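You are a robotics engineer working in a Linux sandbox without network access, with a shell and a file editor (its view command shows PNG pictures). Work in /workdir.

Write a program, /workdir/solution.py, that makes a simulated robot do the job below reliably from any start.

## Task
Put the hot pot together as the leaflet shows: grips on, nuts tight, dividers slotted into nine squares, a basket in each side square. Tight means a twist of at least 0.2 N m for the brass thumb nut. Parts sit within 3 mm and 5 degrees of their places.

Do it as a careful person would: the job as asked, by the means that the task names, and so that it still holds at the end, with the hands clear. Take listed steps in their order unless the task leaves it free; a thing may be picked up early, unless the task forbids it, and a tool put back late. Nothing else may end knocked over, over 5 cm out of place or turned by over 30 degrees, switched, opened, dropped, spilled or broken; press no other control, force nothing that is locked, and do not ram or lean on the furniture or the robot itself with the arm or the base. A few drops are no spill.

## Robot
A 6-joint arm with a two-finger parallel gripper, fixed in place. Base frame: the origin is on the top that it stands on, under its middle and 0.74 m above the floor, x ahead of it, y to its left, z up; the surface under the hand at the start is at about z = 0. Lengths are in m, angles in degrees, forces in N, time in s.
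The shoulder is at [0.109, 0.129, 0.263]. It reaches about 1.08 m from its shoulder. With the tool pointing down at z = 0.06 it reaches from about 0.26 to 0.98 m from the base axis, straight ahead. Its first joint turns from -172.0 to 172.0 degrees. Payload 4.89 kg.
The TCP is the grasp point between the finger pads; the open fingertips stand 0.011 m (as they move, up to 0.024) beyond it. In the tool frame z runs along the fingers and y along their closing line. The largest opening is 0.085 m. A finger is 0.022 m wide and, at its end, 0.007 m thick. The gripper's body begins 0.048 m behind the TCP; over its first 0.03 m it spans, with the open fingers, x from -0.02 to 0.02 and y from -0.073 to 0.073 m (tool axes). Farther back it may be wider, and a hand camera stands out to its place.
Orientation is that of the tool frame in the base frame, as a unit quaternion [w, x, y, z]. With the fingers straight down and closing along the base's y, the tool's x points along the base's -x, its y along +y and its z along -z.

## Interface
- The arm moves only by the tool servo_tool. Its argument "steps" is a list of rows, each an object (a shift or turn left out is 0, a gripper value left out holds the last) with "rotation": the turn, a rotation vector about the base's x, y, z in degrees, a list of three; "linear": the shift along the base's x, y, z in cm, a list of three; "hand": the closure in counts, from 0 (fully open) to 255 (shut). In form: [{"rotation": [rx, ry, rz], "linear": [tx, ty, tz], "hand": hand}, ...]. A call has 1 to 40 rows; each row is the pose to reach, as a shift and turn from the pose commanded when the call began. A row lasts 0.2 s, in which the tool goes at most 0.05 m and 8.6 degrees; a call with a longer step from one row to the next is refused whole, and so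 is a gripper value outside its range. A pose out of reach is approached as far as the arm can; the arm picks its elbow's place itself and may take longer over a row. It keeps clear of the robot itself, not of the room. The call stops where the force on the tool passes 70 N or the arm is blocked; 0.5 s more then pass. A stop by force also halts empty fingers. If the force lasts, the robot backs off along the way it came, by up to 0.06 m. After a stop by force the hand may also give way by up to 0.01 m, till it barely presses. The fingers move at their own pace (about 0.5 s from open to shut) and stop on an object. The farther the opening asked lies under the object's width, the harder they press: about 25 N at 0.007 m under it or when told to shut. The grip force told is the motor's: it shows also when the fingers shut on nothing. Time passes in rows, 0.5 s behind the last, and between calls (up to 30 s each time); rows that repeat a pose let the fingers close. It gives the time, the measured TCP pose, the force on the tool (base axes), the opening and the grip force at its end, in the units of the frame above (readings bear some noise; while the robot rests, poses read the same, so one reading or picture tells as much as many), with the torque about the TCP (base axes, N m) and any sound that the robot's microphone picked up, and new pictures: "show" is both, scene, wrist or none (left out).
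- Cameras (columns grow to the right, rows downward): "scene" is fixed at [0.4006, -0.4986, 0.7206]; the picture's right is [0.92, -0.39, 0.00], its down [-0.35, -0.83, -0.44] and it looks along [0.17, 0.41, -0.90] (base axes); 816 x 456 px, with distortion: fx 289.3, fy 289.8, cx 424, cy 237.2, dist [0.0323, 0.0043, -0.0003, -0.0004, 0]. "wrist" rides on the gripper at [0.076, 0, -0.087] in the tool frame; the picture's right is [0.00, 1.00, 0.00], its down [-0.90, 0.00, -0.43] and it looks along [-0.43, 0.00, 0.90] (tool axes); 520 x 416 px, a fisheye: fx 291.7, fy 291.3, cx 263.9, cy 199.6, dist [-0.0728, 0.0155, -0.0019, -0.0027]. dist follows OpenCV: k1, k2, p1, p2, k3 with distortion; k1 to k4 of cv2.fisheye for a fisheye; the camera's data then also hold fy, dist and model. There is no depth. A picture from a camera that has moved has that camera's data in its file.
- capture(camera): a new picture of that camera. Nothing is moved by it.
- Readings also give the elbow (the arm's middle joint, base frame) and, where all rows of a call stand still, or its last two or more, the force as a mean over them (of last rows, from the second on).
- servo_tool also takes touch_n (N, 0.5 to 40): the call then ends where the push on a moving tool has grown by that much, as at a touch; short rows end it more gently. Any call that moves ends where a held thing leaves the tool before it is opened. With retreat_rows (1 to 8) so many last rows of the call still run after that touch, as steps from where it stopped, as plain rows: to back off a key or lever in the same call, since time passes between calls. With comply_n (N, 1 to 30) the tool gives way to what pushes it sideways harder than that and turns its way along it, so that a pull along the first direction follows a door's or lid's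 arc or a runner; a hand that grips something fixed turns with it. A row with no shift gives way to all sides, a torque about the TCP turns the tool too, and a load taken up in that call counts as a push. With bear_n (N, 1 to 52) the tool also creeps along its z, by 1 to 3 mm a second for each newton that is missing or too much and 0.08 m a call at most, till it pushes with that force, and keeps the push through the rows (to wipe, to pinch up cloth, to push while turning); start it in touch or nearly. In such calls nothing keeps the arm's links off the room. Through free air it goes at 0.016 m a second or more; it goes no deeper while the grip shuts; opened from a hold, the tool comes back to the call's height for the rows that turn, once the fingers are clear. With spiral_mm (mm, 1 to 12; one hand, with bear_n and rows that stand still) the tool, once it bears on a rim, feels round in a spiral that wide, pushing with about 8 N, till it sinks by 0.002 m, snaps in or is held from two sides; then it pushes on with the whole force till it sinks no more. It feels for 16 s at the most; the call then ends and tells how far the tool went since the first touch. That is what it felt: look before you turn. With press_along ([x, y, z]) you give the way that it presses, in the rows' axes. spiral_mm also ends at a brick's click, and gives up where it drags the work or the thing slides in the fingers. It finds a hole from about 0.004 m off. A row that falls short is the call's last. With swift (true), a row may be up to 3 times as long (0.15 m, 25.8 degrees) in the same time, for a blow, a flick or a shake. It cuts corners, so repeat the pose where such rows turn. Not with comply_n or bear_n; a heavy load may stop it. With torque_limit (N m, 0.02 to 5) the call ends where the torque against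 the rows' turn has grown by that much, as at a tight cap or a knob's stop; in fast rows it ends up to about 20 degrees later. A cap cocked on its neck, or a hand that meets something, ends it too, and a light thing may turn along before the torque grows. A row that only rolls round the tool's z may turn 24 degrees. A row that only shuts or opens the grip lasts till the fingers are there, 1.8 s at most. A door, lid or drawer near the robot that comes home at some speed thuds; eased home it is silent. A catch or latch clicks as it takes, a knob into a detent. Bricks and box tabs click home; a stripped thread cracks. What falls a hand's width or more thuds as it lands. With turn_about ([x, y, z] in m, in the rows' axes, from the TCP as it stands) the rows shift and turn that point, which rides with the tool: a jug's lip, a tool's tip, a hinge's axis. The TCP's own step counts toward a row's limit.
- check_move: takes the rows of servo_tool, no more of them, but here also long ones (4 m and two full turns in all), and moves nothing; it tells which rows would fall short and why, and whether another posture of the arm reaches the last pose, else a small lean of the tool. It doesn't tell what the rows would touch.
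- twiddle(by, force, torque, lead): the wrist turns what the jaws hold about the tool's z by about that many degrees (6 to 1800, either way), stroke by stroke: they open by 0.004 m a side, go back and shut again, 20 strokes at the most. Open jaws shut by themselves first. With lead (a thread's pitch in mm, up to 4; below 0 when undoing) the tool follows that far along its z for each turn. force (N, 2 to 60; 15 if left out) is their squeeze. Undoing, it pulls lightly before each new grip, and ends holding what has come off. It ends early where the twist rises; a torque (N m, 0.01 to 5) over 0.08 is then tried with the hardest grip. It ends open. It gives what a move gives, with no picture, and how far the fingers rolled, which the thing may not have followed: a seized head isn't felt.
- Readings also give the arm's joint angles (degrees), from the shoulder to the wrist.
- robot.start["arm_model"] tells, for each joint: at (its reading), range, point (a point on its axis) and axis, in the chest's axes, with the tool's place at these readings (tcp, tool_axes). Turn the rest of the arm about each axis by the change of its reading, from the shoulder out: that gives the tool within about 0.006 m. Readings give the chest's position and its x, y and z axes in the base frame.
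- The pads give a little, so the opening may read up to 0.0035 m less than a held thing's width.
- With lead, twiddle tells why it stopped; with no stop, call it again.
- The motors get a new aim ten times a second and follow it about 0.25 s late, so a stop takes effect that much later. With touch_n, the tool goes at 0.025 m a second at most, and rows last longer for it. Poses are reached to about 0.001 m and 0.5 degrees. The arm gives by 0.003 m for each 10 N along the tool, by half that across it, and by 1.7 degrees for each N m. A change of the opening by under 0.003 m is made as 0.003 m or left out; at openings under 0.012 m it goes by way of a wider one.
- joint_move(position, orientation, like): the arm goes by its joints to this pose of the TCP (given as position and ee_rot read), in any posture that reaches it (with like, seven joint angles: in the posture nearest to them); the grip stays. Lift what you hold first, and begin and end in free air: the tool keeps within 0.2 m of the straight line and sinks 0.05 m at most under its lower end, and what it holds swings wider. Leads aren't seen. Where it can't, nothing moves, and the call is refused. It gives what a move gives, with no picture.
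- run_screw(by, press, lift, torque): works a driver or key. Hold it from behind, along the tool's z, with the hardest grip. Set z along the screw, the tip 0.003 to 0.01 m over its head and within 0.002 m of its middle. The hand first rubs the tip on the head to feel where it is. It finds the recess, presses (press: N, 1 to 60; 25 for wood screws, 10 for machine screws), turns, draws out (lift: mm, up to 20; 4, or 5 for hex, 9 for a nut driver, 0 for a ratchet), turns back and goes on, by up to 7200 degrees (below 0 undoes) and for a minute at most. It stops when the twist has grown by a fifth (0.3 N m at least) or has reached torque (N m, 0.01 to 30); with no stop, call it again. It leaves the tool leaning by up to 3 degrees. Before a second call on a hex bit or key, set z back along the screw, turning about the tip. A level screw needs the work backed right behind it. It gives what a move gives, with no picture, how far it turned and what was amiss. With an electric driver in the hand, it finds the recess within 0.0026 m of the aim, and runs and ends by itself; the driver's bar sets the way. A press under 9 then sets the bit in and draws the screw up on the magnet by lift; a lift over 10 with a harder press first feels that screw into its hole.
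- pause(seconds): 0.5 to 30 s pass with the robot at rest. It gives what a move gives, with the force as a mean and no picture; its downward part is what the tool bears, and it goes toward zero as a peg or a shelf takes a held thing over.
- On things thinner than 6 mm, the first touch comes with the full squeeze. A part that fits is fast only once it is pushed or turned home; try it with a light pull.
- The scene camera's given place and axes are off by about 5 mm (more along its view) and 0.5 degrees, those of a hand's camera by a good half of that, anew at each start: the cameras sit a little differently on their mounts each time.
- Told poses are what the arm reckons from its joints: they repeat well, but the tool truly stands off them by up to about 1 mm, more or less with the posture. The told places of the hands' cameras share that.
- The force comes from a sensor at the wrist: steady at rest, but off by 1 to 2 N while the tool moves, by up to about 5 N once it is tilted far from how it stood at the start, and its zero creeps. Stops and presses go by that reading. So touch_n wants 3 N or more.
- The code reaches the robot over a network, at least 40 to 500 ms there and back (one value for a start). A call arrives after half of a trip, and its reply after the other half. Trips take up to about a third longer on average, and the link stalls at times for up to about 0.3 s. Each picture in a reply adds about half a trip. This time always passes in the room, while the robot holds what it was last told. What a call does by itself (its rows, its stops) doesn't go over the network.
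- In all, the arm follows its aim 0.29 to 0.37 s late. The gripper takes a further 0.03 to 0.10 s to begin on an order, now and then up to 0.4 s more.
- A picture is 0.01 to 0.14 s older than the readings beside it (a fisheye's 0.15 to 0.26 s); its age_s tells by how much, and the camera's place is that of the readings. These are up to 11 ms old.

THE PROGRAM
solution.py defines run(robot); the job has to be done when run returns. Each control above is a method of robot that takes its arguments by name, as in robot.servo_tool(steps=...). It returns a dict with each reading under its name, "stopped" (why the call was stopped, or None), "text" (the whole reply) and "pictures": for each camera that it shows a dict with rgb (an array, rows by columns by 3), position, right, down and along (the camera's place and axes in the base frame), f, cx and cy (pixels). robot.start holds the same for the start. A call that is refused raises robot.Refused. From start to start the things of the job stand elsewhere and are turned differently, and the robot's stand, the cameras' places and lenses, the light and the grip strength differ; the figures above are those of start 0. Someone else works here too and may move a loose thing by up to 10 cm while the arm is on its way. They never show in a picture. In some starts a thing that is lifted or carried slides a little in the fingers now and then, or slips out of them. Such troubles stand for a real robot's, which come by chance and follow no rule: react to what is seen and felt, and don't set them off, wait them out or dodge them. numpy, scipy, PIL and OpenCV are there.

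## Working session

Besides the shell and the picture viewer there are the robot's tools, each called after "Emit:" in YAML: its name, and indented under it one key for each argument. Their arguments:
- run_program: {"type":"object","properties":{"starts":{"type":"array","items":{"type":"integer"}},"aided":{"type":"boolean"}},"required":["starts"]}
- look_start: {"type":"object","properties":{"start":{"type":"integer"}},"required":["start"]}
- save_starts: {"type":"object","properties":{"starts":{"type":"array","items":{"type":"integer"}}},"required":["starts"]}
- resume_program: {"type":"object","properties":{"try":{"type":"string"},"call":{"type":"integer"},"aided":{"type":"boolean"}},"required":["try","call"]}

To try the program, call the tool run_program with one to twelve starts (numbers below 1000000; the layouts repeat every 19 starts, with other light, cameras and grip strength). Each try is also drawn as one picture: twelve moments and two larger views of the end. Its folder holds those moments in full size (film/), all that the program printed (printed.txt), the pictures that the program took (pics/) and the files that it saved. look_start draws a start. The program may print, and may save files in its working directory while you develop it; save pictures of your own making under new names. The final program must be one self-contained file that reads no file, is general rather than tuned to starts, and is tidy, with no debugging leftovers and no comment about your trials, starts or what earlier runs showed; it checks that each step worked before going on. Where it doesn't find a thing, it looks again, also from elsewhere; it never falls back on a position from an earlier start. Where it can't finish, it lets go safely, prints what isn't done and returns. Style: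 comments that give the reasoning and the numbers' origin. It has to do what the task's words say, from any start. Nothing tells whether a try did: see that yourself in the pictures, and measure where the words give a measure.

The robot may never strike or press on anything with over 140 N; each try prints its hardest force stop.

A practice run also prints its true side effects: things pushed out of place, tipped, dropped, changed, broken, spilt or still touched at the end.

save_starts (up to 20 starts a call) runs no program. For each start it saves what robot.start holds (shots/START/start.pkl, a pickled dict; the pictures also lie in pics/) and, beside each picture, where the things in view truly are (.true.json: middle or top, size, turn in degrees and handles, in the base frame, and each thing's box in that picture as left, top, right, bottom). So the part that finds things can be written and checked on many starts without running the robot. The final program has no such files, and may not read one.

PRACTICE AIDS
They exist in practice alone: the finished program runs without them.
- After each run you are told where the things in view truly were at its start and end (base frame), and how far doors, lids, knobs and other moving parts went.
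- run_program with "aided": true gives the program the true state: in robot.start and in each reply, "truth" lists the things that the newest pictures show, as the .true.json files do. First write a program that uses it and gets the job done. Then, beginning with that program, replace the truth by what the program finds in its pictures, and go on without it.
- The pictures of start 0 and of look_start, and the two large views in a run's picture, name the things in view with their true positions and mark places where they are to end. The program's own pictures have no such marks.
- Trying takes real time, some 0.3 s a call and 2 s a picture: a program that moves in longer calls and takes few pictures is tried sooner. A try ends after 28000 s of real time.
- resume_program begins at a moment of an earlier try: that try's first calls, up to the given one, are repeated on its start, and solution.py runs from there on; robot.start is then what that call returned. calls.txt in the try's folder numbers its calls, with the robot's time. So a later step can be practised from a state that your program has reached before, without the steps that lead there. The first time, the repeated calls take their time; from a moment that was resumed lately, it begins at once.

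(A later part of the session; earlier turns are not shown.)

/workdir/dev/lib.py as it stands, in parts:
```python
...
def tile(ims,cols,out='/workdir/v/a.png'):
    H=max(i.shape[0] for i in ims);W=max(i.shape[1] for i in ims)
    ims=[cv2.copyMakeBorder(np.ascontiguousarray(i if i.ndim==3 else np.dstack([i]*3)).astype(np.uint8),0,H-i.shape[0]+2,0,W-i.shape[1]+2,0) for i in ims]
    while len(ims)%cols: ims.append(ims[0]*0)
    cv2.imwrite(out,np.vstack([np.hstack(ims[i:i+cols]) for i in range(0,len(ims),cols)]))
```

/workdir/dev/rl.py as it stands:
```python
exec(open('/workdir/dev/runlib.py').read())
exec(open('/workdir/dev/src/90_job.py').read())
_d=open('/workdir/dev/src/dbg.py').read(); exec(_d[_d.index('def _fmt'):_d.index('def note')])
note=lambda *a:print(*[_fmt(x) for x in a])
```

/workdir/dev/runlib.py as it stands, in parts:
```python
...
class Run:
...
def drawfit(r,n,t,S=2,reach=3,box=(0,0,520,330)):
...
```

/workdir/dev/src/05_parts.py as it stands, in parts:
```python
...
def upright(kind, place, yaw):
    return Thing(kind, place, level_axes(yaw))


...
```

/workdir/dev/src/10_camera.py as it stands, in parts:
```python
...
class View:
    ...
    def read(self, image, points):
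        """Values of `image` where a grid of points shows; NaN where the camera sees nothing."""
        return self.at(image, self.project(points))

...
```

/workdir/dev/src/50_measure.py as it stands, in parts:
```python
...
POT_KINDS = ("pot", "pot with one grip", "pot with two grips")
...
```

View /workdir/runs/060_start96/film.png

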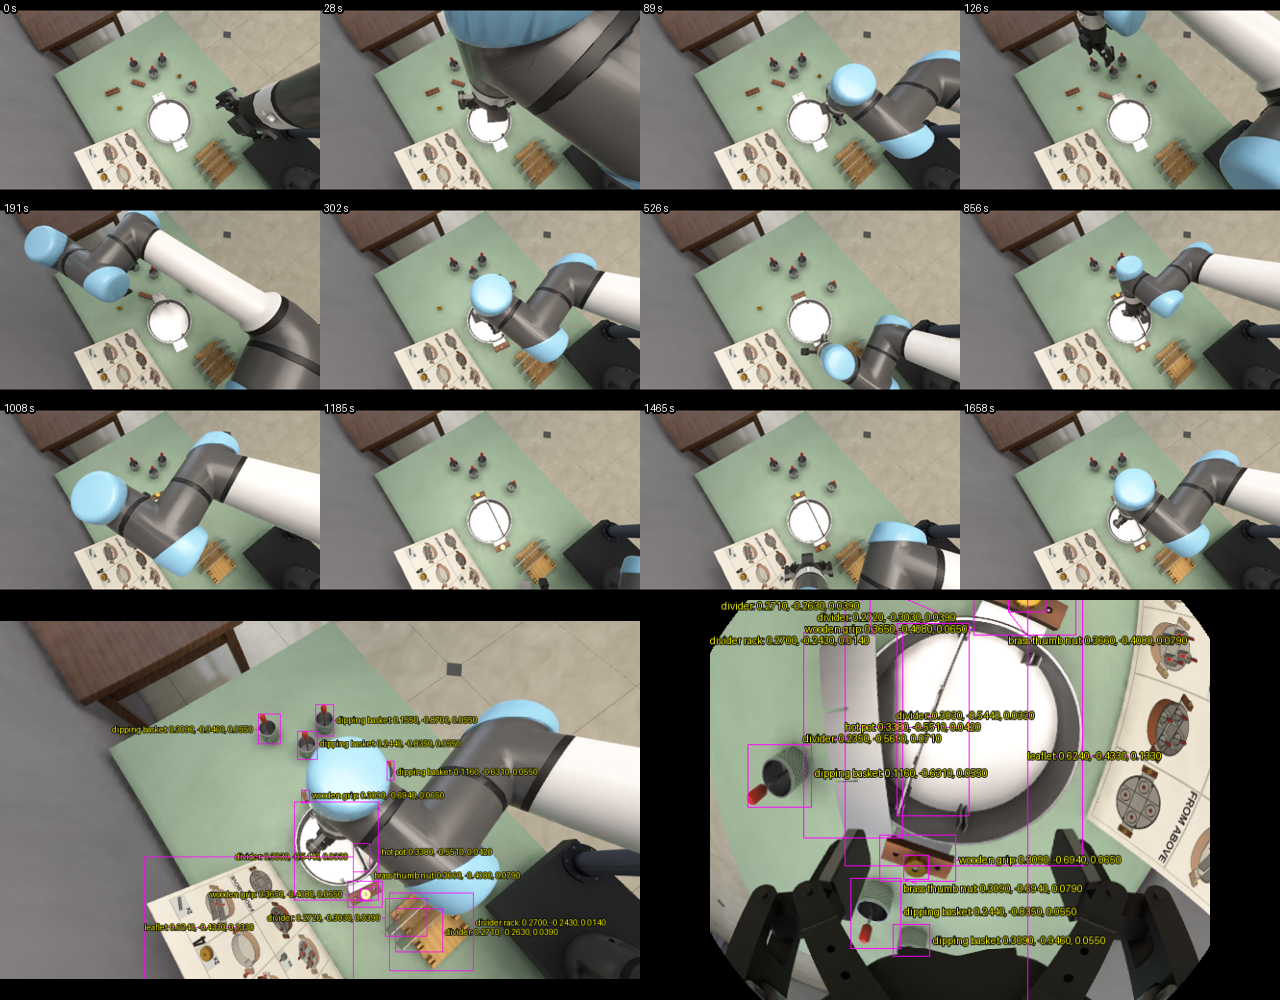

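```bash
cd /workdir/dev; cat > bm.py <<'E'
exec(open('rl.py').read())
r=Run('060_start96')
good=upright(POT_KINDS[2],[0.3372,-0.5522,0],78.31); bad=upright(POT_KINDS[2],[0.3348,-0.5487,0],64.21)
tile([drawfit(r,293,good,1,8,(0,0,520,416)),drawfit(r,293,bad,1,2,(0,0,520,416)),drawfit(r,309,good,1,8,(0,0,520,416)),drawfit(r,483,good,1,8,(0,0,520,416))],2)
E
python3 bm.py; grep -v 'spot \|rack rack\|twiddle' ../runs/060_start96/log.txt | awk -F'[][ ]' '$2>503' | cut -c1-200 | head -50; sed -n '/^def spot_pots/,/^def spot_leaf/p' src/40_find.py
```

```text
[512 1549.9]   STOP servo_tool stopped in row 6: touch (0.5253 -0.0729 0.0192) (-1 1.4 1.7) 0.066
[513 1551.2] pinch [  0.53  -0.07   0.02 -79.96 -12.     0.  ] 0.058 [-10.79  29.    17.84]
[514 1553.5] shut 0.058 0.058 17.6 [  0.53  -0.07   0.02 -79.95 -11.97  -0.16] (-0.5 1.5 0.7)
[514 1553.5] lift [ 0.  0. 20.]
[522 1574.2]   STOP servo_tool stopped in row 13: touch (0.2336 -0.5618 0.0912) (-0.5 1 0.9) 0.058
[522 1574.2] lowered -1.196 (-0.5 1 0.9)
[522 1574.2] set down [  0.23  -0.56   0.09 -79.97 -11.82   0.02] -1.196
[527 1582.5] == divider False [ 0.235  -0.5692  0.0715]
[530 1587.0] pot pot with two grips[338.1,-550.5,0.0 yaw 70.12 tilt -0.0,0.0] 0.2844 [0.666  0.3065 0.0077]
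[532 1589.8] pot pot with two grips[336.9,-550.8,0.0 yaw -200.80 tilt -0.0,0.0] 0.19 [0.4085 0.9838 0.0008]
[534 1592.5] pot pot with two grips[338.5,-550.7,0.0 yaw -134.26 tilt 0.0,-0.0] 0.3217 [ 0.1198 -0.8701  0.0044]
[536 1595.3] pot pot with two grips[337.3,-551.3,-0.0 yaw -200.79 tilt -0.0,0.0] 0.1333 [0.3923 0.4267 0.0011]
[536 1595.3] TROUBLE the pot is not where it was
[536 1595.3] == divider True [ 0.235  -0.5692  0.0715]
[536 1595.3] == divider False [ 0.235  -0.5692  0.0715]
[539 1599.4] pot pot with two grips[337.0,-551.0,0.0 yaw -200.94 tilt 0.0,0.0] 0.1538 [-0.364   0.1047  0.0008]
[541 1602.2] pot pot with two grips[337.2,-551.5,-0.0 yaw -201.33 tilt 0.0,-0.0] 0.301 [ 0.3442 -0.452  -0.0035]
[543 1605.0] pot pot with two grips[336.1,-550.7,-0.0 yaw -201.64 tilt 0.0,-0.0] 0.129 [-1.254   0.7573  0.0001]
[545 1607.8] pot pot with two grips[337.3,-551.4,0.0 yaw -200.93 tilt 0.0,-0.0] 0.2843 [-1.69  1.2   0.  ]
[545 1607.8] TROUBLE the pot is not where it was
[545 1607.8] == divider True [ 0.235  -0.5692  0.0715]
[545 1607.8] == divider False [ 0.235  -0.5692  0.0715]
[548 1611.9] pot pot with two grips[340.1,-552.3,0.0 yaw -201.26 tilt 0.0,0.0] 0.1429 [ 2.8  -0.95  0.  ]
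[550 1614.7] pot pot with two grips[341.6,-553.1,-0.0 yaw -212.00 tilt -0.0,0.0] 0.05263 [ 3.69 -1.97  0.  ]
[552 1617.4] pot pot with two grips[336.4,-551.2,0.0 yaw -200.59 tilt 0.0,0.0] 0.122 [-2.42  0.09  0.  ]
[554 1620.2] pot pot with two grips[335.8,-551.7,-0.0 yaw -200.75 tilt 0.0,0.0] 0.1167 [-0.5676 -0.5066 -0.0002]
[554 1620.2] TROUBLE the pot is not where it was
[554 1620.2] == divider True [ 0.235  -0.5692  0.0715]
[554 1620.2] == divider False [ 0.235  -0.5692  0.0715]
[557 1624.3] pot pot with two grips[334.3,-550.6,-0.0 yaw -199.93 tilt -0.0,0.0] 0.09756 [-2.47  0.25  0.  ]
[559 1627.0] pot pot with two grips[338.2,-551.3,0.0 yaw -211.87 tilt -0.0,-0.0] 0.1325 [0.3158 1.4749 0.0143]
[561 1629.9] pot pot with two grips[336.7,-551.1,-0.0 yaw -200.55 tilt -0.0,0.0] 0.2079 [0.5063 0.3669 0.0001]
[563 1632.6] pot pot with two grips[337.9,-550.5,0.0 yaw -134.09 tilt 0.0,-0.0] 0.2957 [-0.4137 -0.2565  0.0036]
[563 1632.6] TROUBLE the pot is not where it was
[563 1632.6] == divider True [ 0.235  -0.5692  0.0715]
[563 1632.6] == divider False [ 0.235  -0.5692  0.0715]
[566 1636.7] pot pot with two grips[336.9,-551.0,-0.0 yaw -201.08 tilt 0.0,-0.0] 0.2059 [-0.0093  0.2153 -0.0056]
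[568 1639.5] pot pot with two grips[336.8,-551.3,-0.0 yaw -201.10 tilt 0.0,-0.0] 0.1477 [-0.064  -0.1591  0.0005]
[570 1642.2] pot pot with two grips[337.0,-551.7,-0.0 yaw -201.17 tilt 0.0,-0.0] 0.2233 [ 0.1408 -0.3839 -0.0039]
[572 1645.1] pot pot with two grips[339.8,-541.5,0.0 yaw -196.68 tilt 0.0,0.0] 0.03158 [ 2.72 10.12 -0.  ]
[572 1645.1] TROUBLE the pot is not where it was
[572 1645.1] == divider True [ 0.235  -0.5692  0.0715]
[572 1645.1] == divider False [ 0.235  -0.5692  0.0715]
[575 1649.2] pot pot with two grips[317.2,-559.9,0.0 yaw -211.05 tilt -0.0,0.0] 0.1014 [ 2.18 -3.49  0.01]
[577 1652.0] pot pot with two grips[338.5,-550.7,0.0 yaw -134.34 tilt 0.0,-0.0] 0.2991 [-0.7171 -1.3027 -0.0011]
[579 1654.8] pot pot with two grips[337.0,-551.8,-0.0 yaw -200.85 tilt 0.0,-0.0] 0 [0. 0. 0.]
[581 1657.5] pot pot with two grips[337.7,-551.2,-0.0 yaw -201.11 tilt 0.0,-0.0] 0.2941 [0.7143 0.5414 0.0034]
[581 1657.5] TROUBLE the pot is not where it was
[581 1657.5] cpu 98.45
def spot_pots(views, centre, half):
    """Steel discs of the pot's size with the table round them and a lug on either side."""
    plan = Plan(views, centre, half, 0.064, 0.005)
    steel, table = plan.share("steel"), plan.share("table")
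    disc = plan.mean_over(steel, ring(0.0, 0.106), 0.11, 0.0) * plan.mean_over(table, ring(0.121, 0.14), 0.14, 0.0)

    def score(yaw):
        lugs = plan.mean_over(steel, lambda x, y: rectangle(0.02, 0.033, 0.14)(np.abs(x), y), 0.165, yaw)
        return disc * (1.0 + lugs) / 2

    return plan.peaks(score, np.arange(0.0, 180.0, 4.0), 0.2, 0.15)


def spot_leaflets(views, pot):
```

View /workdir/v/a.png

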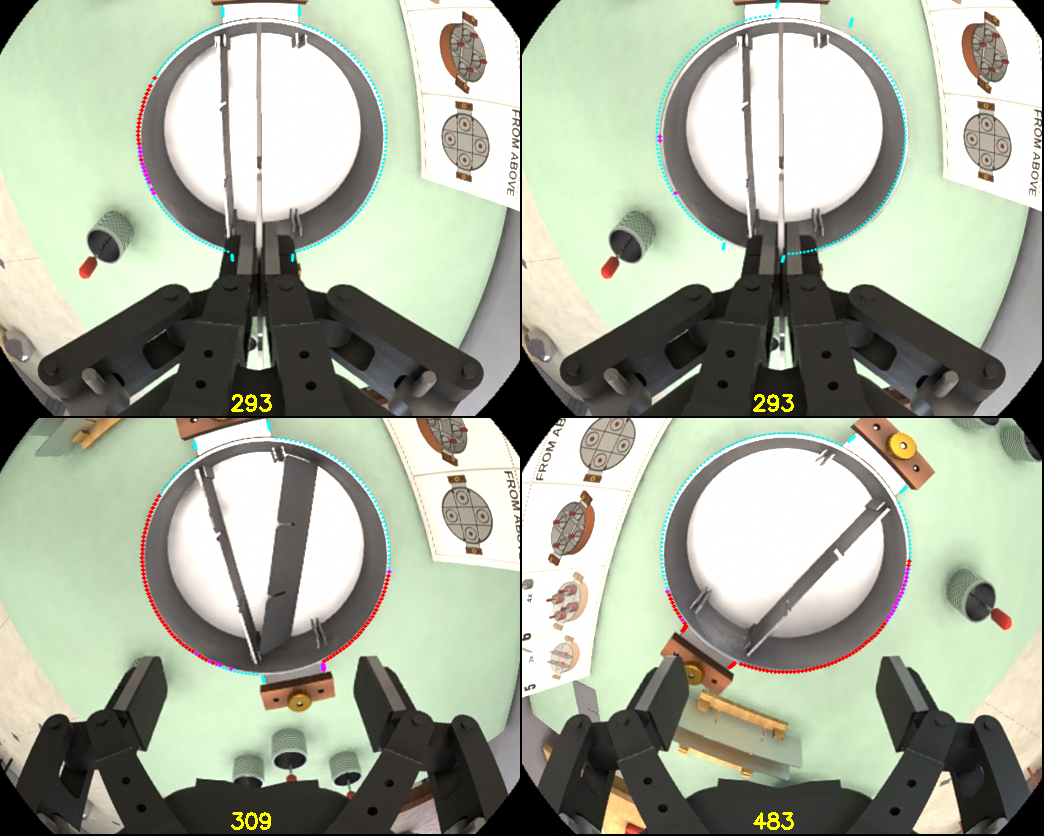

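```bash
cd /workdir/dev; grep -v 'spot \|rack rack\|twiddle' ../runs/060_start97/log.txt | awk -F'[][ ]' '$2>=175' | cut -c1-170 | grep -v "inpot\| near " | head -75
```

```text
[179 728.8] pot pot with two grips[503.9,-238.0,0.1 yaw -220.58 tilt 0.0,-0.0] 0.997 [0.4763 0.957  0.0894]
[182 735.7] divider divider[425.1,93.7,10.0 yaw 9.50 tilt 0.0,0.0] 0.8202
[182 735.7] divider divider[431.6,54.6,10.0 yaw 9.00 tilt 0.0,0.0] 0.8566
[182 735.7] divider divider[413.1,172.7,10.0 yaw 9.00 tilt 0.0,0.0] 0.628
[182 735.7] divider divider[419.4,133.2,10.0 yaw 9.00 tilt 0.0,0.0] 0.6441
[182 735.7] dip (0.03924 -0.03319)
[182 735.7] dip (0.01469 0.0302)
[182 735.7] dip (0.7261 0.6662)
[182 735.7] dip (0.6488 0.6319)
[185 748.1] hover -0.625 0.9037
[185 748.1] dip (0.4219)
[191 761.0] shut 0.002 0.002 26.4 [  0.42   0.13   0.07   9.2  -19.98   0.01] (-0.4 0.5 0.3)
[191 761.0] grasp divider[419.0,133.2,10.0 yaw 9.00 tilt 0.0,0.0] 0 -20
[194 768.3] pot pot with two grips[504.0,-237.9,0.3 yaw -220.35 tilt -0.0,-0.0] 0.9737 [0.0599 0.0936 0.276 ]
[199 783.6]   STOP servo_tool stopped in row 38: touch (0.4849 -0.2694 0.0639) (-0.6 0.6 1.1) 0.002
[199 783.6] lowered 2.801 (-0.6 0.6 1.1)
[200 785.0]   STOP servo_tool stopped in row 3: touch (0.4849 -0.2694 0.0638) (-0.6 0.7 0.8) 0.002
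[200 785.0] lowered 2.701 (-0.6 0.7 0.8)
[200 785.0] aside 0.7823
[205 797.8]   STOP servo_tool stopped in row 21: touch (0.4791 -0.2682 0.0858) (-0.5 -0.1 1.9) 0
[205 797.8] lowered -0.1396 (-0.5 -0.1 1.9)
[206 799.7] == divider False None
[212 813.7] pot pot with two grips[503.8,-238.2,0.0 yaw -220.66 tilt 0.0,0.0] 1 [-0.2    -0.2152  0.0348]
[215 820.2] divider divider[432.2,54.6,10.0 yaw 9.00 tilt 0.0,0.0] 0.7655
[215 820.2] divider divider[412.7,173.0,10.0 yaw 9.00 tilt 0.0,0.0] 0.6778
[215 820.2] divider divider[426.0,93.8,10.0 yaw 9.00 tilt 0.0,0.0] 0.5886
[215 820.2] dip (0.02954 -0.05034)
[215 820.2] dip (0.5817 0.5896)
[215 820.2] dip (0.03555 0.06443)
[219 836.4] hover 0.125 0.9417
[219 836.4] dip (0.2968)
[222 842.0] divider divider[425.7,94.1,10.0 yaw 9.00 tilt 0.0,0.0] 0.6082
[222 842.0] divider divider[431.4,54.6,10.0 yaw 9.00 tilt 0.0,0.0] 0.7499
[222 842.0] divider divider[412.2,173.0,10.0 yaw 9.00 tilt 0.0,0.0] 0.5812
[222 842.0] dip (-0.01915 0.001474)
[222 842.0] dip (0.05972 -0.05555)
[222 842.0] dip (0.5154 0.5709)
[225 852.4] hover -0.625 0.9033
[225 852.4] dip (0.03188)
[228 858.0] divider divider[425.9,94.2,10.0 yaw 9.00 tilt 0.0,0.0] 0.5099
[228 858.0] divider divider[431.7,54.8,10.0 yaw 9.00 tilt 0.0,0.0] 0.8001
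[228 858.0] divider divider[412.7,173.1,10.0 yaw 9.00 tilt 0.0,0.0] 0.6482
[228 858.0] dip (-0.09796 -0.06294)
[228 858.0] dip (0.04115 -0.0718)
[228 858.0] dip (0.455 0.5422)
[231 867.7] hover -0.375 0.9019
[231 867.7] dip (-0.00958)
[234 874.0] divider divider[425.4,94.2,10.0 yaw 9.00 tilt 0.0,0.0] 0.6562
[234 874.0] divider divider[431.7,55.0,10.0 yaw 9.00 tilt 0.0,0.0] 0.7637
[234 874.0] divider divider[412.9,173.5,10.0 yaw 9.00 tilt 0.0,0.0] 0.6666
[234 874.0] dip (0.01832 0.03342)
[234 874.0] dip (0.005321 0.03169)
[234 874.0] dip (0.4745 0.5661)
[234 874.0] TROUBLE the rack holds no divider with its slots up
[234 874.0] == divider True None
[234 874.0] == divider False [0.4223 0.1142 0.    ]
[237 884.5] pot pot with two grips[503.9,-237.8,0.1 yaw -220.55 tilt 0.0,-0.0] 1 [0.146  0.3653 0.0598]
[246 911.3] plate divider[723.0,195.8,66.6 yaw -224.30 tilt 30.6,-45.1] 72.05 (0.3753 0.3885 0.3931 0.4106 0.4174) 0.4401 -0.002184 0
[257 945.4] plate divider[837.3,133.3,56.2 yaw -44.28 tilt -0.8,43.4] 130.8 (0.2135 0.2146 0.2548 0.3081 0.4199) 0.4626 0.01748 0
[267 978.4] plate divider[383.2,-194.7,27.9 yaw -140.55 tilt 32.6,1.4] 34.71 (0.2635 0.2654 0.2669 0.2699 0.2707) 0.2856 0.05007 0
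[275 1002.4] plate divider[221.6,-365.1,50.9 yaw -44.99 tilt -1.2,-13.8] 166 (0.3237 0.3344 0.3346 0.3597 0.3678) 0.3511 -0.001242 0
[284 1032.7] plate divider[519.0,-219.6,124.4 yaw -240.54 tilt 29.6,-48.8] 95.22 (0.3154 0.3414 0.3437 0.3684 0.3747) 0.4062 -0.0003282 0
[293 1061.7] plate divider[581.4,-318.3,83.9 yaw -106.00 tilt 32.5,36.1] 122 (0.2758 0.2815 0.2845 0.2945 0.3082) 0.3523 0.02934 0
[302 1091.8] plate divider[792.1,-739.2,86.2 yaw -135.44 tilt 34.7,45.6] 88.76 (0.3372 0.3376 0.3458 0.3684 0.3977) 0.4236 -0.0006911 0
[309 1113.1] plate divider[944.4,-678.7,49.1 yaw 43.47 tilt 16.7,-40.2] 130.6 (0.3753 0.3955 0.4369 0.4432 0.4556) 0.6008 0.1547 0
[309 1113.1] located divider[944.4,-678.7,49.1 yaw 43.47 tilt 16.7,-40.2] 130.6
[309 1113.1] TROUBLE the hand cannot get at the divider where it lies
[309 1113.1] == divider True [ 0.9486 -0.7003  0.0302]
[309 1113.1] == divider False [ 0.9486 -0.7003  0.0302]
[312 1132.2] pot pot with two grips[504.2,-238.0,-0.0 yaw -220.64 tilt 0.0,0.0] 1 [ 0.288  -0.1945 -0.0129]
[316 1141.0] plate divider[1002.7,-699.9,79.1 yaw -134.78 tilt -21.4,53.1] 88.43 (0.672 0.6966 0.7818 0.7862 0.8161) 0.9739 0.0004662 0
[325 1168.1] plate divider[617.9,-727.6,48.8 yaw -45.12 tilt 2.2,-33.6] 144 (0.3457 0.3554 0.3584 0.3588 0.3651) 0.3762 0.002556 0
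[334 1200.0] plate divider[441.2,-139.5,11.0 yaw -165.96 tilt 21.2,-1.8] 21.8 (0.2718 0.2736 0.2747 0.2766 0.2837) 0.3151 0.002461 0
[342 1224.0] plate divider[187.3,-331.7,51.7 yaw -224.73 tilt -0.2,12.8] 167.1 (0.3198 0.3204 0.3253 0.335 0.3491) 0.3551 -0.006579 0
[351 1254.4] plate divider[540.9,-274.2,130.6 yaw 87.04 tilt 30.0,-43.0] 113.9 (0.3126 0.3202 0.3438 0.3648 0.3976) 0.418 0.001256 0
```

View /workdir/runs/060_start97/film.png

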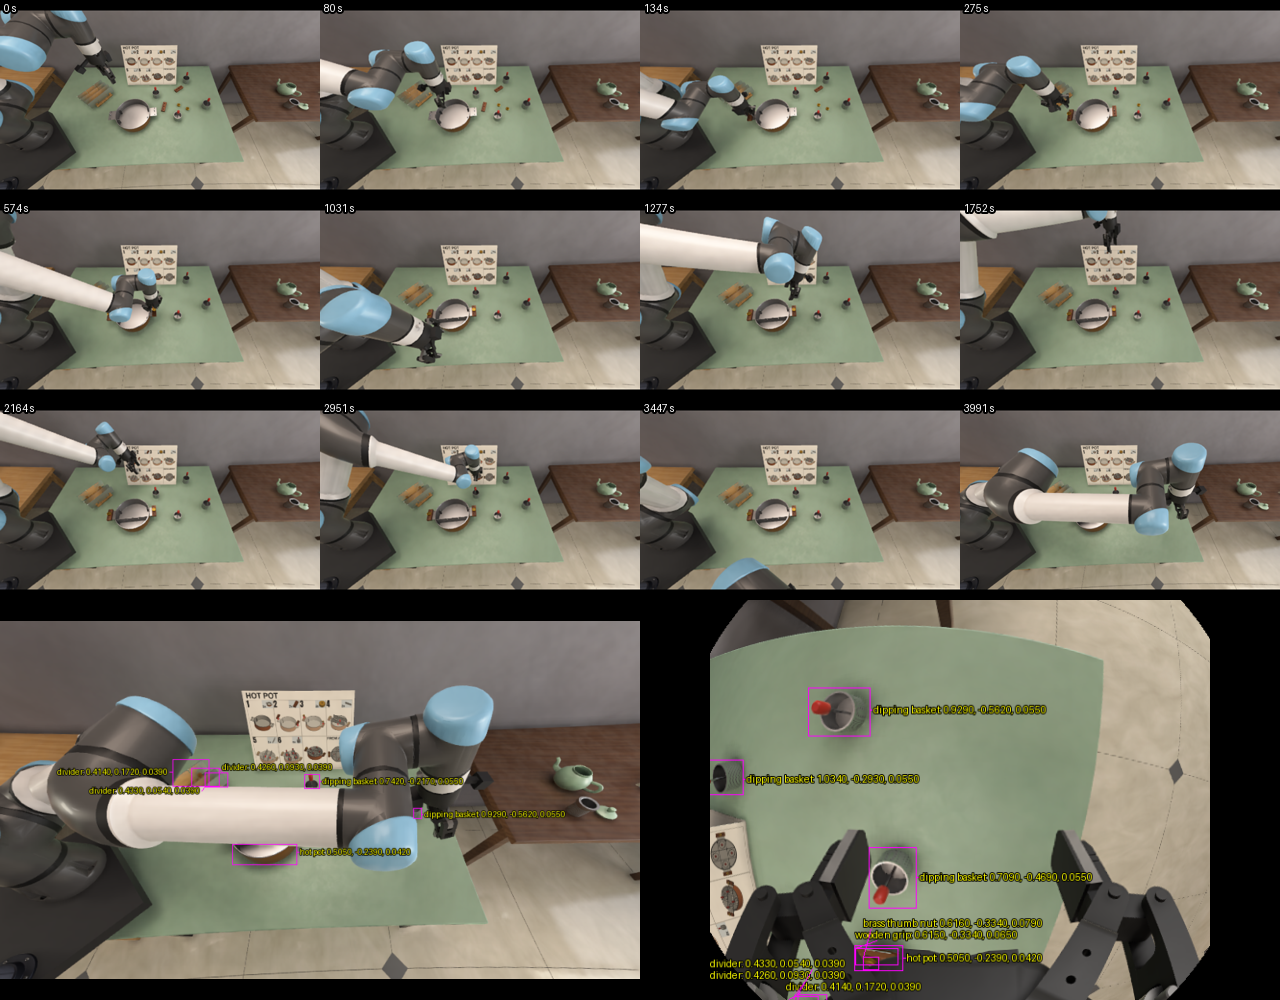

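```bash
cd /workdir/dev; ls; wc -l src/*.py; cat build.sh; cat log.sh; cat rl.py
```

```text
above.py
ba.py
base.py
bb.py
bc.py
bd.py
be.py
bf.py
bg.py
bh.py
bi.py
bj.py
bk.py
bl.py
bm.py
build.sh
cam.py
chk.py
drops.py
e1.py
e2.py
e3.py
e4.py
e5.py
e6.py
e7.py
ed.py
fit1.npy
fit1.py
lay.py
layouts.json
lib.py
log.sh
mc.py
moved.py
plan.py
rect1.py
rect2.py
rect3.py
rl.py
runlib.py
sheet.py
slides.py
spirals.py
src
src_v1
st_plate.py
survey_runs.json
t_a.py
t_b.py
t_cal.py
t_cls.py
t_col.py
t_div.py
t_fallen.py
t_far.py
t_fit.py
t_in.py
t_in2.py
t_pot.py
t_route.py
t_shape.py
t_shape2.py
t_slot.py
t_wall.py
t_wall2.py
tools.py
   100 src/00_head.py
    95 src/05_parts.py
   101 src/10_camera.py
   150 src/20_world.py
   198 src/30_arm.py
   156 src/40_find.py
   186 src/50_measure.py
   255 src/55_fallen.py
   186 src/60_cell.py
   330 src/70_take.py
   206 src/80_put.py
   516 src/85_recover.py
   113 src/90_job.py
    68 src/dbg.py
    22 src/t1.py
    11 src/t2.py
    12 src/t3.py
    44 src/t4.py
    14 src/t5.py
    16 src/t6.py
    44 src/t7.py
    18 src/t8.py
     6 src/t9.py
     8 src/t_state.py
  2855 total
#!/bin/bash
# build.sh [final | test-file]
cd /workdir
if [ "$1" = final ]; then cat dev/src/[0-9][0-9]_*.py | grep -v '#DBG' > solution.py
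elif [ -n "$1" ]; then cat dev/src/[0-9][0-9]_*.py dev/src/$1 dev/src/dbg.py > solution.py
else cat dev/src/[0-9][0-9]_*.py dev/src/dbg.py > solution.py; fi
python3 -m py_compile solution.py && wc -l solution.py
#!/bin/bash
# log.sh start [grep pattern]
d=$(ls -d /workdir/runs/*_start$1 | tail -1)
grep -v 'spot \|rack rack' $d/log.txt | grep -E "${2:-.}" | cut -c1-${3:-200}
exec(open('/workdir/dev/runlib.py').read())
exec(open('/workdir/dev/src/90_job.py').read())
_d=open('/workdir/dev/src/dbg.py').read(); exec(_d[_d.index('def _fmt'):_d.index('def note')])
note=lambda *a:print(*[_fmt(x) for x in a])
```

```bash
cd /workdir/dev/src; cat 00_head.py 05_parts.py 10_camera.py
```

```text
"""Puts the nine-square hot pot together in the leaflet's order.

Lengths are in metres, angles in degrees, all in the base frame unless said otherwise.
A tool pose is [x, y, z, yaw, pitch, roll]: the hand camera looks towards the heading `yaw` and
the jaws close across it; `pitch` leans the fingers from straight down towards that heading, and
`roll` leans them to its right.
"""
import collections
import contextlib
import copy
import functools
import itertools
import math
import operator

import cv2
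import numpy as np
from scipy import ndimage
from scipy.optimize import least_squares, minimize
from scipy.spatial.transform import Rotation

UP = np.array([0.0, 0.0, 1.0])


class Trouble(Exception):
    """A step did not go as it should; the message says what was seen or felt."""


class NoWay(Trouble):
    """A move was not begun, since the arm would not get there freely."""


class Stuck(NoWay):
    """A move ended short of its goal."""


class Astray(Trouble):
    """A part is not where or how it should be, but somewhere near `spot`."""

    def __init__(self, message, spot):
        super().__init__(message)
        self.spot = spot


class Dropped(Astray):
    """What the hand held has left it."""


def unit(v):
    return v / np.linalg.norm(v, axis=-1, keepdims=True)


def wrap(angle, period=360.0):
    return (angle + period / 2) % period - period / 2


def apart(a, b):
    return math.hypot(a[0] - b[0], a[1] - b[1])


def heading(yaw):
    a = np.radians(yaw)
    return np.stack([np.cos(a), np.sin(a), np.zeros_like(a)], -1)


def bearing(v):
    return np.degrees(np.arctan2(v[..., 1], v[..., 0]))


def level_axes(yaw):
    return np.stack([heading(yaw), heading(yaw + 90.0), UP], -1)


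def tool_axes(pose):
    """The tool's x, y and z as columns, for one pose or for many."""
    ahead, left = heading(pose[..., 3]), heading(pose[..., 3] + 90.0)
    pitch, roll = np.radians(pose[..., 4:5]), np.radians(pose[..., 5:6])
    down = ahead * np.sin(pitch) - UP * np.cos(pitch)
    return np.stack([-ahead * np.cos(pitch) - UP * np.sin(pitch), left * np.cos(roll) + down * np.sin(roll),
                     down * np.cos(roll) - left * np.sin(roll)], -1)


def make_pose(point, yaw, pitch=0.0, roll=0.0):
    return np.array([*point, yaw, pitch, roll], float)


def pose_of(point, axes):
    x, y, z = axes.T
    return make_pose(point, bearing(-x), *np.degrees([math.asin(-x[2]), math.atan2(-y[2], -z[2])]))


def shifted(pose, by):
    """A pose shifted by one vector, or by each of many."""
    return pose + np.concatenate([by, np.zeros_like(by)], -1)


def raised(pose, by):
    return shifted(pose, by * UP)


# ---------------------------------------------------------------------------------- the parts
# Sizes as measured in the hand camera's pictures. A thing's origin is the middle of its foot and
# its x runs along its length; the pot's x runs through both lugs.

RIM_RADIUS, RIM_TOP, POT_FLOOR = 0.1158, 0.0717, 0.004
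LUG_END, LUG_HALF_WIDTH, LUG_TOP = 0.160, 0.033, 0.058
STUD_X, STUD_TOP = 0.146, 0.084
GRIP_HALF, GRIP_HEIGHT, HOLE_PITCH = (0.040, 0.014), 0.014, 0.025
NUT_RADIUS, NUT_COLLAR, NUT_HEIGHT = 0.0125, 0.004, 0.014
NUT_TOP = LUG_TOP + GRIP_HEIGHT + NUT_HEIGHT   # once it is tight
DIVIDER_HALF, DIVIDER_HEIGHT, SLOT_X = 0.103, 0.058, 0.036
RACK_TOP, RACK_POSTS = 0.068, 0.028            # the tops of its dividers and of its posts
RACK_SLOTS = (-0.06, -0.02, 0.02, 0.06)
BASKET_RADIUS, BASKET_RIM = 0.027, 0.0514
KNOB_RADIUS, KNOB_FOOT, KNOB_TOP = 0.0076, 0.079, 0.111
SQUARE_X = 0.0737                              # midway between a divider and the pot's wall
LEAFLET_HALF, LEAFLET_TOP, LEAFLET_DEPTH = 0.21, 0.265, 0.195
LOOSE_KINDS, ROUND_KINDS = ("grip", "nut", "basket"), ("nut", "basket")


class Thing:
    def __init__(self, kind, place, axes):
        self.kind, self.place, self.axes = kind, np.array(place, float), axes

    @property
    def yaw(self):
        return bearing(self.axes[:, 1]) - 90.0

    @property
    def tilt(self):
        return math.degrees(math.acos(np.clip(self.axes[2, 2], -1.0, 1.0)))

    @property
    def middle(self):
        return self.point([0.0, 0.0, MIDDLES[self.kind]])

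    @property
    def skin(self):
        return self.point(SKINS[self.kind])

    def point(self, local):
        return self.place + np.asarray(local, float) @ self.axes.T

    def moved(self, change):
        """A copy shifted and turned (radians) along its own axes."""
        return Thing(self.kind, self.point(change[:3]),
                     self.axes @ Rotation.from_rotvec(change[3:6]).as_matrix())

    def nudged(self, change):
        """A copy shifted along its own axes and turned (radians) about its middle."""
        moved = self.moved(change)
        return centred(self.kind, self.middle + moved.place - self.place, moved.axes)

    def flipped(self):
        return self.nudged(np.array([0.0, 0.0, 0.0, math.pi, 0.0, 0.0]))


def upright(kind, place, yaw):
    return Thing(kind, place, level_axes(yaw))


def box(half_x, half_y, low, high):
    return np.array(list(itertools.product((-half_x, half_x), (-half_y, half_y), (low, high))))


def sheet(half_x, half_y, height):
    """Points about a centimetre apart on the two long sides of a box."""
    along, up = np.linspace(-half_x, half_x, round(200 * half_x) + 1), np.linspace(0, height, round(100 * height) + 1)
    return np.array(list(itertools.product(along, {-half_y, half_y}, up)))


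def rings(*levels):
    """Points round a turned body, given as (radius, height) pairs."""
    return np.vstack([radius * heading(np.arange(0.0, 360.0, 15.0)) + height * UP for radius, height in levels])


# The coloured body of each small part, as points of its convex hull.
BODIES = {"grip": box(*GRIP_HALF, 0.0, GRIP_HEIGHT),
          "nut": rings((0.007, 0.0), (NUT_RADIUS, NUT_COLLAR), (NUT_RADIUS, NUT_HEIGHT)),
          "basket": rings((0.005, KNOB_FOOT), (KNOB_RADIUS, KNOB_FOOT + 0.003),
                          (KNOB_RADIUS, KNOB_TOP - 0.006), (0.005, KNOB_TOP))}
CUP = rings((BASKET_RADIUS, 0.0), (BASKET_RADIUS, BASKET_RIM))

# Points all over each part, and the height of the middle about which it is turned over.
SKINS = {"grip": sheet(*GRIP_HALF, GRIP_HEIGHT), "nut": BODIES["nut"],
         "basket": np.vstack([BODIES["basket"], CUP, rings((BASKET_RADIUS, BASKET_RIM / 2))]),
         "divider": sheet(DIVIDER_HALF, 0.0, DIVIDER_HEIGHT)}
MIDDLES = {"grip": GRIP_HEIGHT / 2, "nut": (NUT_COLLAR + NUT_HEIGHT) / 2, "basket": (KNOB_FOOT + KNOB_TOP) / 2,
           "divider": DIVIDER_HEIGHT / 2}


def centred(kind, middle, axes):
    return Thing(kind, middle - MIDDLES[kind] * axes[:, 2], axes)


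# ---------------------------------------------------------------------------------- pictures

TABLE_RGB = np.array([128.0, 150.0, 128.0])    # balancing the table to this makes the steel grey
WIDEST = 1.3                                   # radians off the axis, beyond any picture's corner


class View:
    """One picture with its camera model, its colours balanced on the green table."""

    def __init__(self, picture, opening=0.085, mount=np.zeros(6)):
        self.told_place = np.array(picture["position"], float)
        axes = np.array([picture["right"], picture["down"], picture["along"]], float).T
        self.told_axes = Rotation.from_matrix(axes).as_matrix()
        self.focal = np.array([picture["f"], picture.get("fy", picture["f"])])
        self.middle = np.array([picture["cx"], picture["cy"]])
        self.lens = np.array(picture.get("dist", np.zeros(4)), float)
        self.fisheye = picture.get("model") == "fisheye"
        self.set_mount(mount)

        rgb = picture["rgb"].astype(np.float32)
        self.burnt = rgb.max(-1) > 250
        glare = ramp(rgb.min(-1, keepdims=True), 190.0, 225.0)
        r, g, b = np.moveaxis(rgb, -1, 0)
        table = (g - (r + b) / 2 > 0.09 * g) & (g > 1.03 * r) & (g > 50)
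        if table.sum() > 500:
            rgb *= (TABLE_RGB / np.median(rgb[table], axis=0)).astype(np.float32)
        self.rgb = rgb + glare * (rgb.mean(-1, keepdims=True) - rgb)       # glare is white in any light
        self.free = self.unhidden(opening) if self.fisheye else np.ones_like(table)

    def set_mount(self, mount):
        """`mount`: the camera's shift and turn (radians) off its told place, in its own axes."""
        self.place = self.told_place + self.told_axes @ mount[:3]
        self.axes = self.told_axes @ Rotation.from_rotvec(mount[3:]).as_matrix()

    def unhidden(self, opening):
        """Pixels inside the fisheye's circle that the fingers leave free (their outline as it
        shows in the hand camera's pictures, a few pixels wider)."""
        row, col = np.indices(self.rgb.shape[:2])
        side = np.abs(col - self.middle[0])
        beside = side - (44 + 1300 * opening)
        between = (side < 1060 * opening - 8) & (row < 358)
        outside = (beside > 0) & (row < 282 + 0.4 * beside)
        ahead = row < 226 + 210 * opening
        return (np.hypot(side, row - self.middle[1]) < 286) & (ahead | between | outside)

    def without(self, bodies):
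        """A copy that is blind where these convex bodies (each a set of points) show."""
        hidden = np.zeros(self.free.shape, np.uint8)
        for body in bodies:
            cv2.fillConvexPoly(hidden, cv2.convexHull(self.project(body).round().astype(np.int32)), 1)
        view = copy.copy(self)
        view.free = self.free & (cv2.dilate(hidden, np.ones((7, 7), np.uint8)) == 0)
        return view

    def radius_at(self, angle):
        t = angle if self.fisheye else np.tan(angle)
        terms = self.lens if self.fisheye else self.lens[:2]
        return t * np.polyval([*terms[::-1], 1.0], t * t)

    def project(self, points):
        q = (points - self.place) @ self.axes
        across = np.hypot(q[..., 0], q[..., 1]) + 1e-12
        radius = self.radius_at(np.minimum(np.arctan2(across, q[..., 2]), WIDEST))
        return q[..., :2] * (radius / across)[..., None] * self.focal + self.middle

    def rays(self, pixels):
        flat = (pixels - self.middle) / self.focal + 1e-12
        angles = np.linspace(0.0, WIDEST, 200)
        angle = np.interp(np.linalg.norm(flat, axis=-1, keepdims=True), self.radius_at(angles), angles)
        return np.concatenate([unit(flat) * np.sin(angle), np.cos(angle)], -1) @ self.axes.T

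    def read(self, image, points):
        """Values of `image` where a grid of points shows; NaN where the camera sees nothing."""
        return self.at(image, self.project(points))

    def at(self, image, pixels):
        image = np.where(self.free, image, np.nan).astype(np.float32)
        return cv2.remap(image, pixels.astype(np.float32), None, cv2.INTER_LINEAR,
                         borderValue=math.nan)

    def looks(self):
        """How much each pixel looks like each material, from 0 to 1. The limits lie between the
        materials' hues, which hold in shade. As (warm, yellow): table (-0.14, 0.14), steel (0, 0),
        grip (0.31, 0.23), rack (0.18, 0.27), brass (0.18, 0.58), a basket's knob (0.63, 0.18)."""
        r, g, b = np.moveaxis(cv2.GaussianBlur(self.rgb, (3, 3), 0.6) + 4.0, -1, 0)
        warm, yellow = (r - g) / np.maximum(r, g), (g - b) / np.maximum(g, b)
        grey = ramp(warm, -0.09, -0.04) * ramp(warm, 0.16, 0.10) * ramp(np.abs(yellow), 0.17, 0.11)
        return {"table": ramp(warm, -0.04, -0.09) * ramp(yellow, 0.02, 0.07),
                "steel": grey * ramp(g, 35.0, 50.0),
                "paper": grey * ramp(g, 90.0, 130.0),
                "wood": ramp(warm, 0.14, 0.22) * ramp(np.abs(warm - yellow - 0.08), 0.19, 0.12),
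                "rack": ramp(warm, 0.03, 0.09) * ramp(np.abs(warm - yellow + 0.09), 0.19, 0.12) * ramp(yellow, 0.12, 0.18),
                "brass": ramp(yellow - warm, 0.20, 0.30) * ramp(warm, -0.06, 0.0),
                "red": ramp(warm - yellow, 0.20, 0.32) * ramp(warm, 0.25, 0.35)}


def ramp(value, zero_at, one_at):
    return np.clip((value - zero_at) / (one_at - zero_at), 0.0, 1.0)
```

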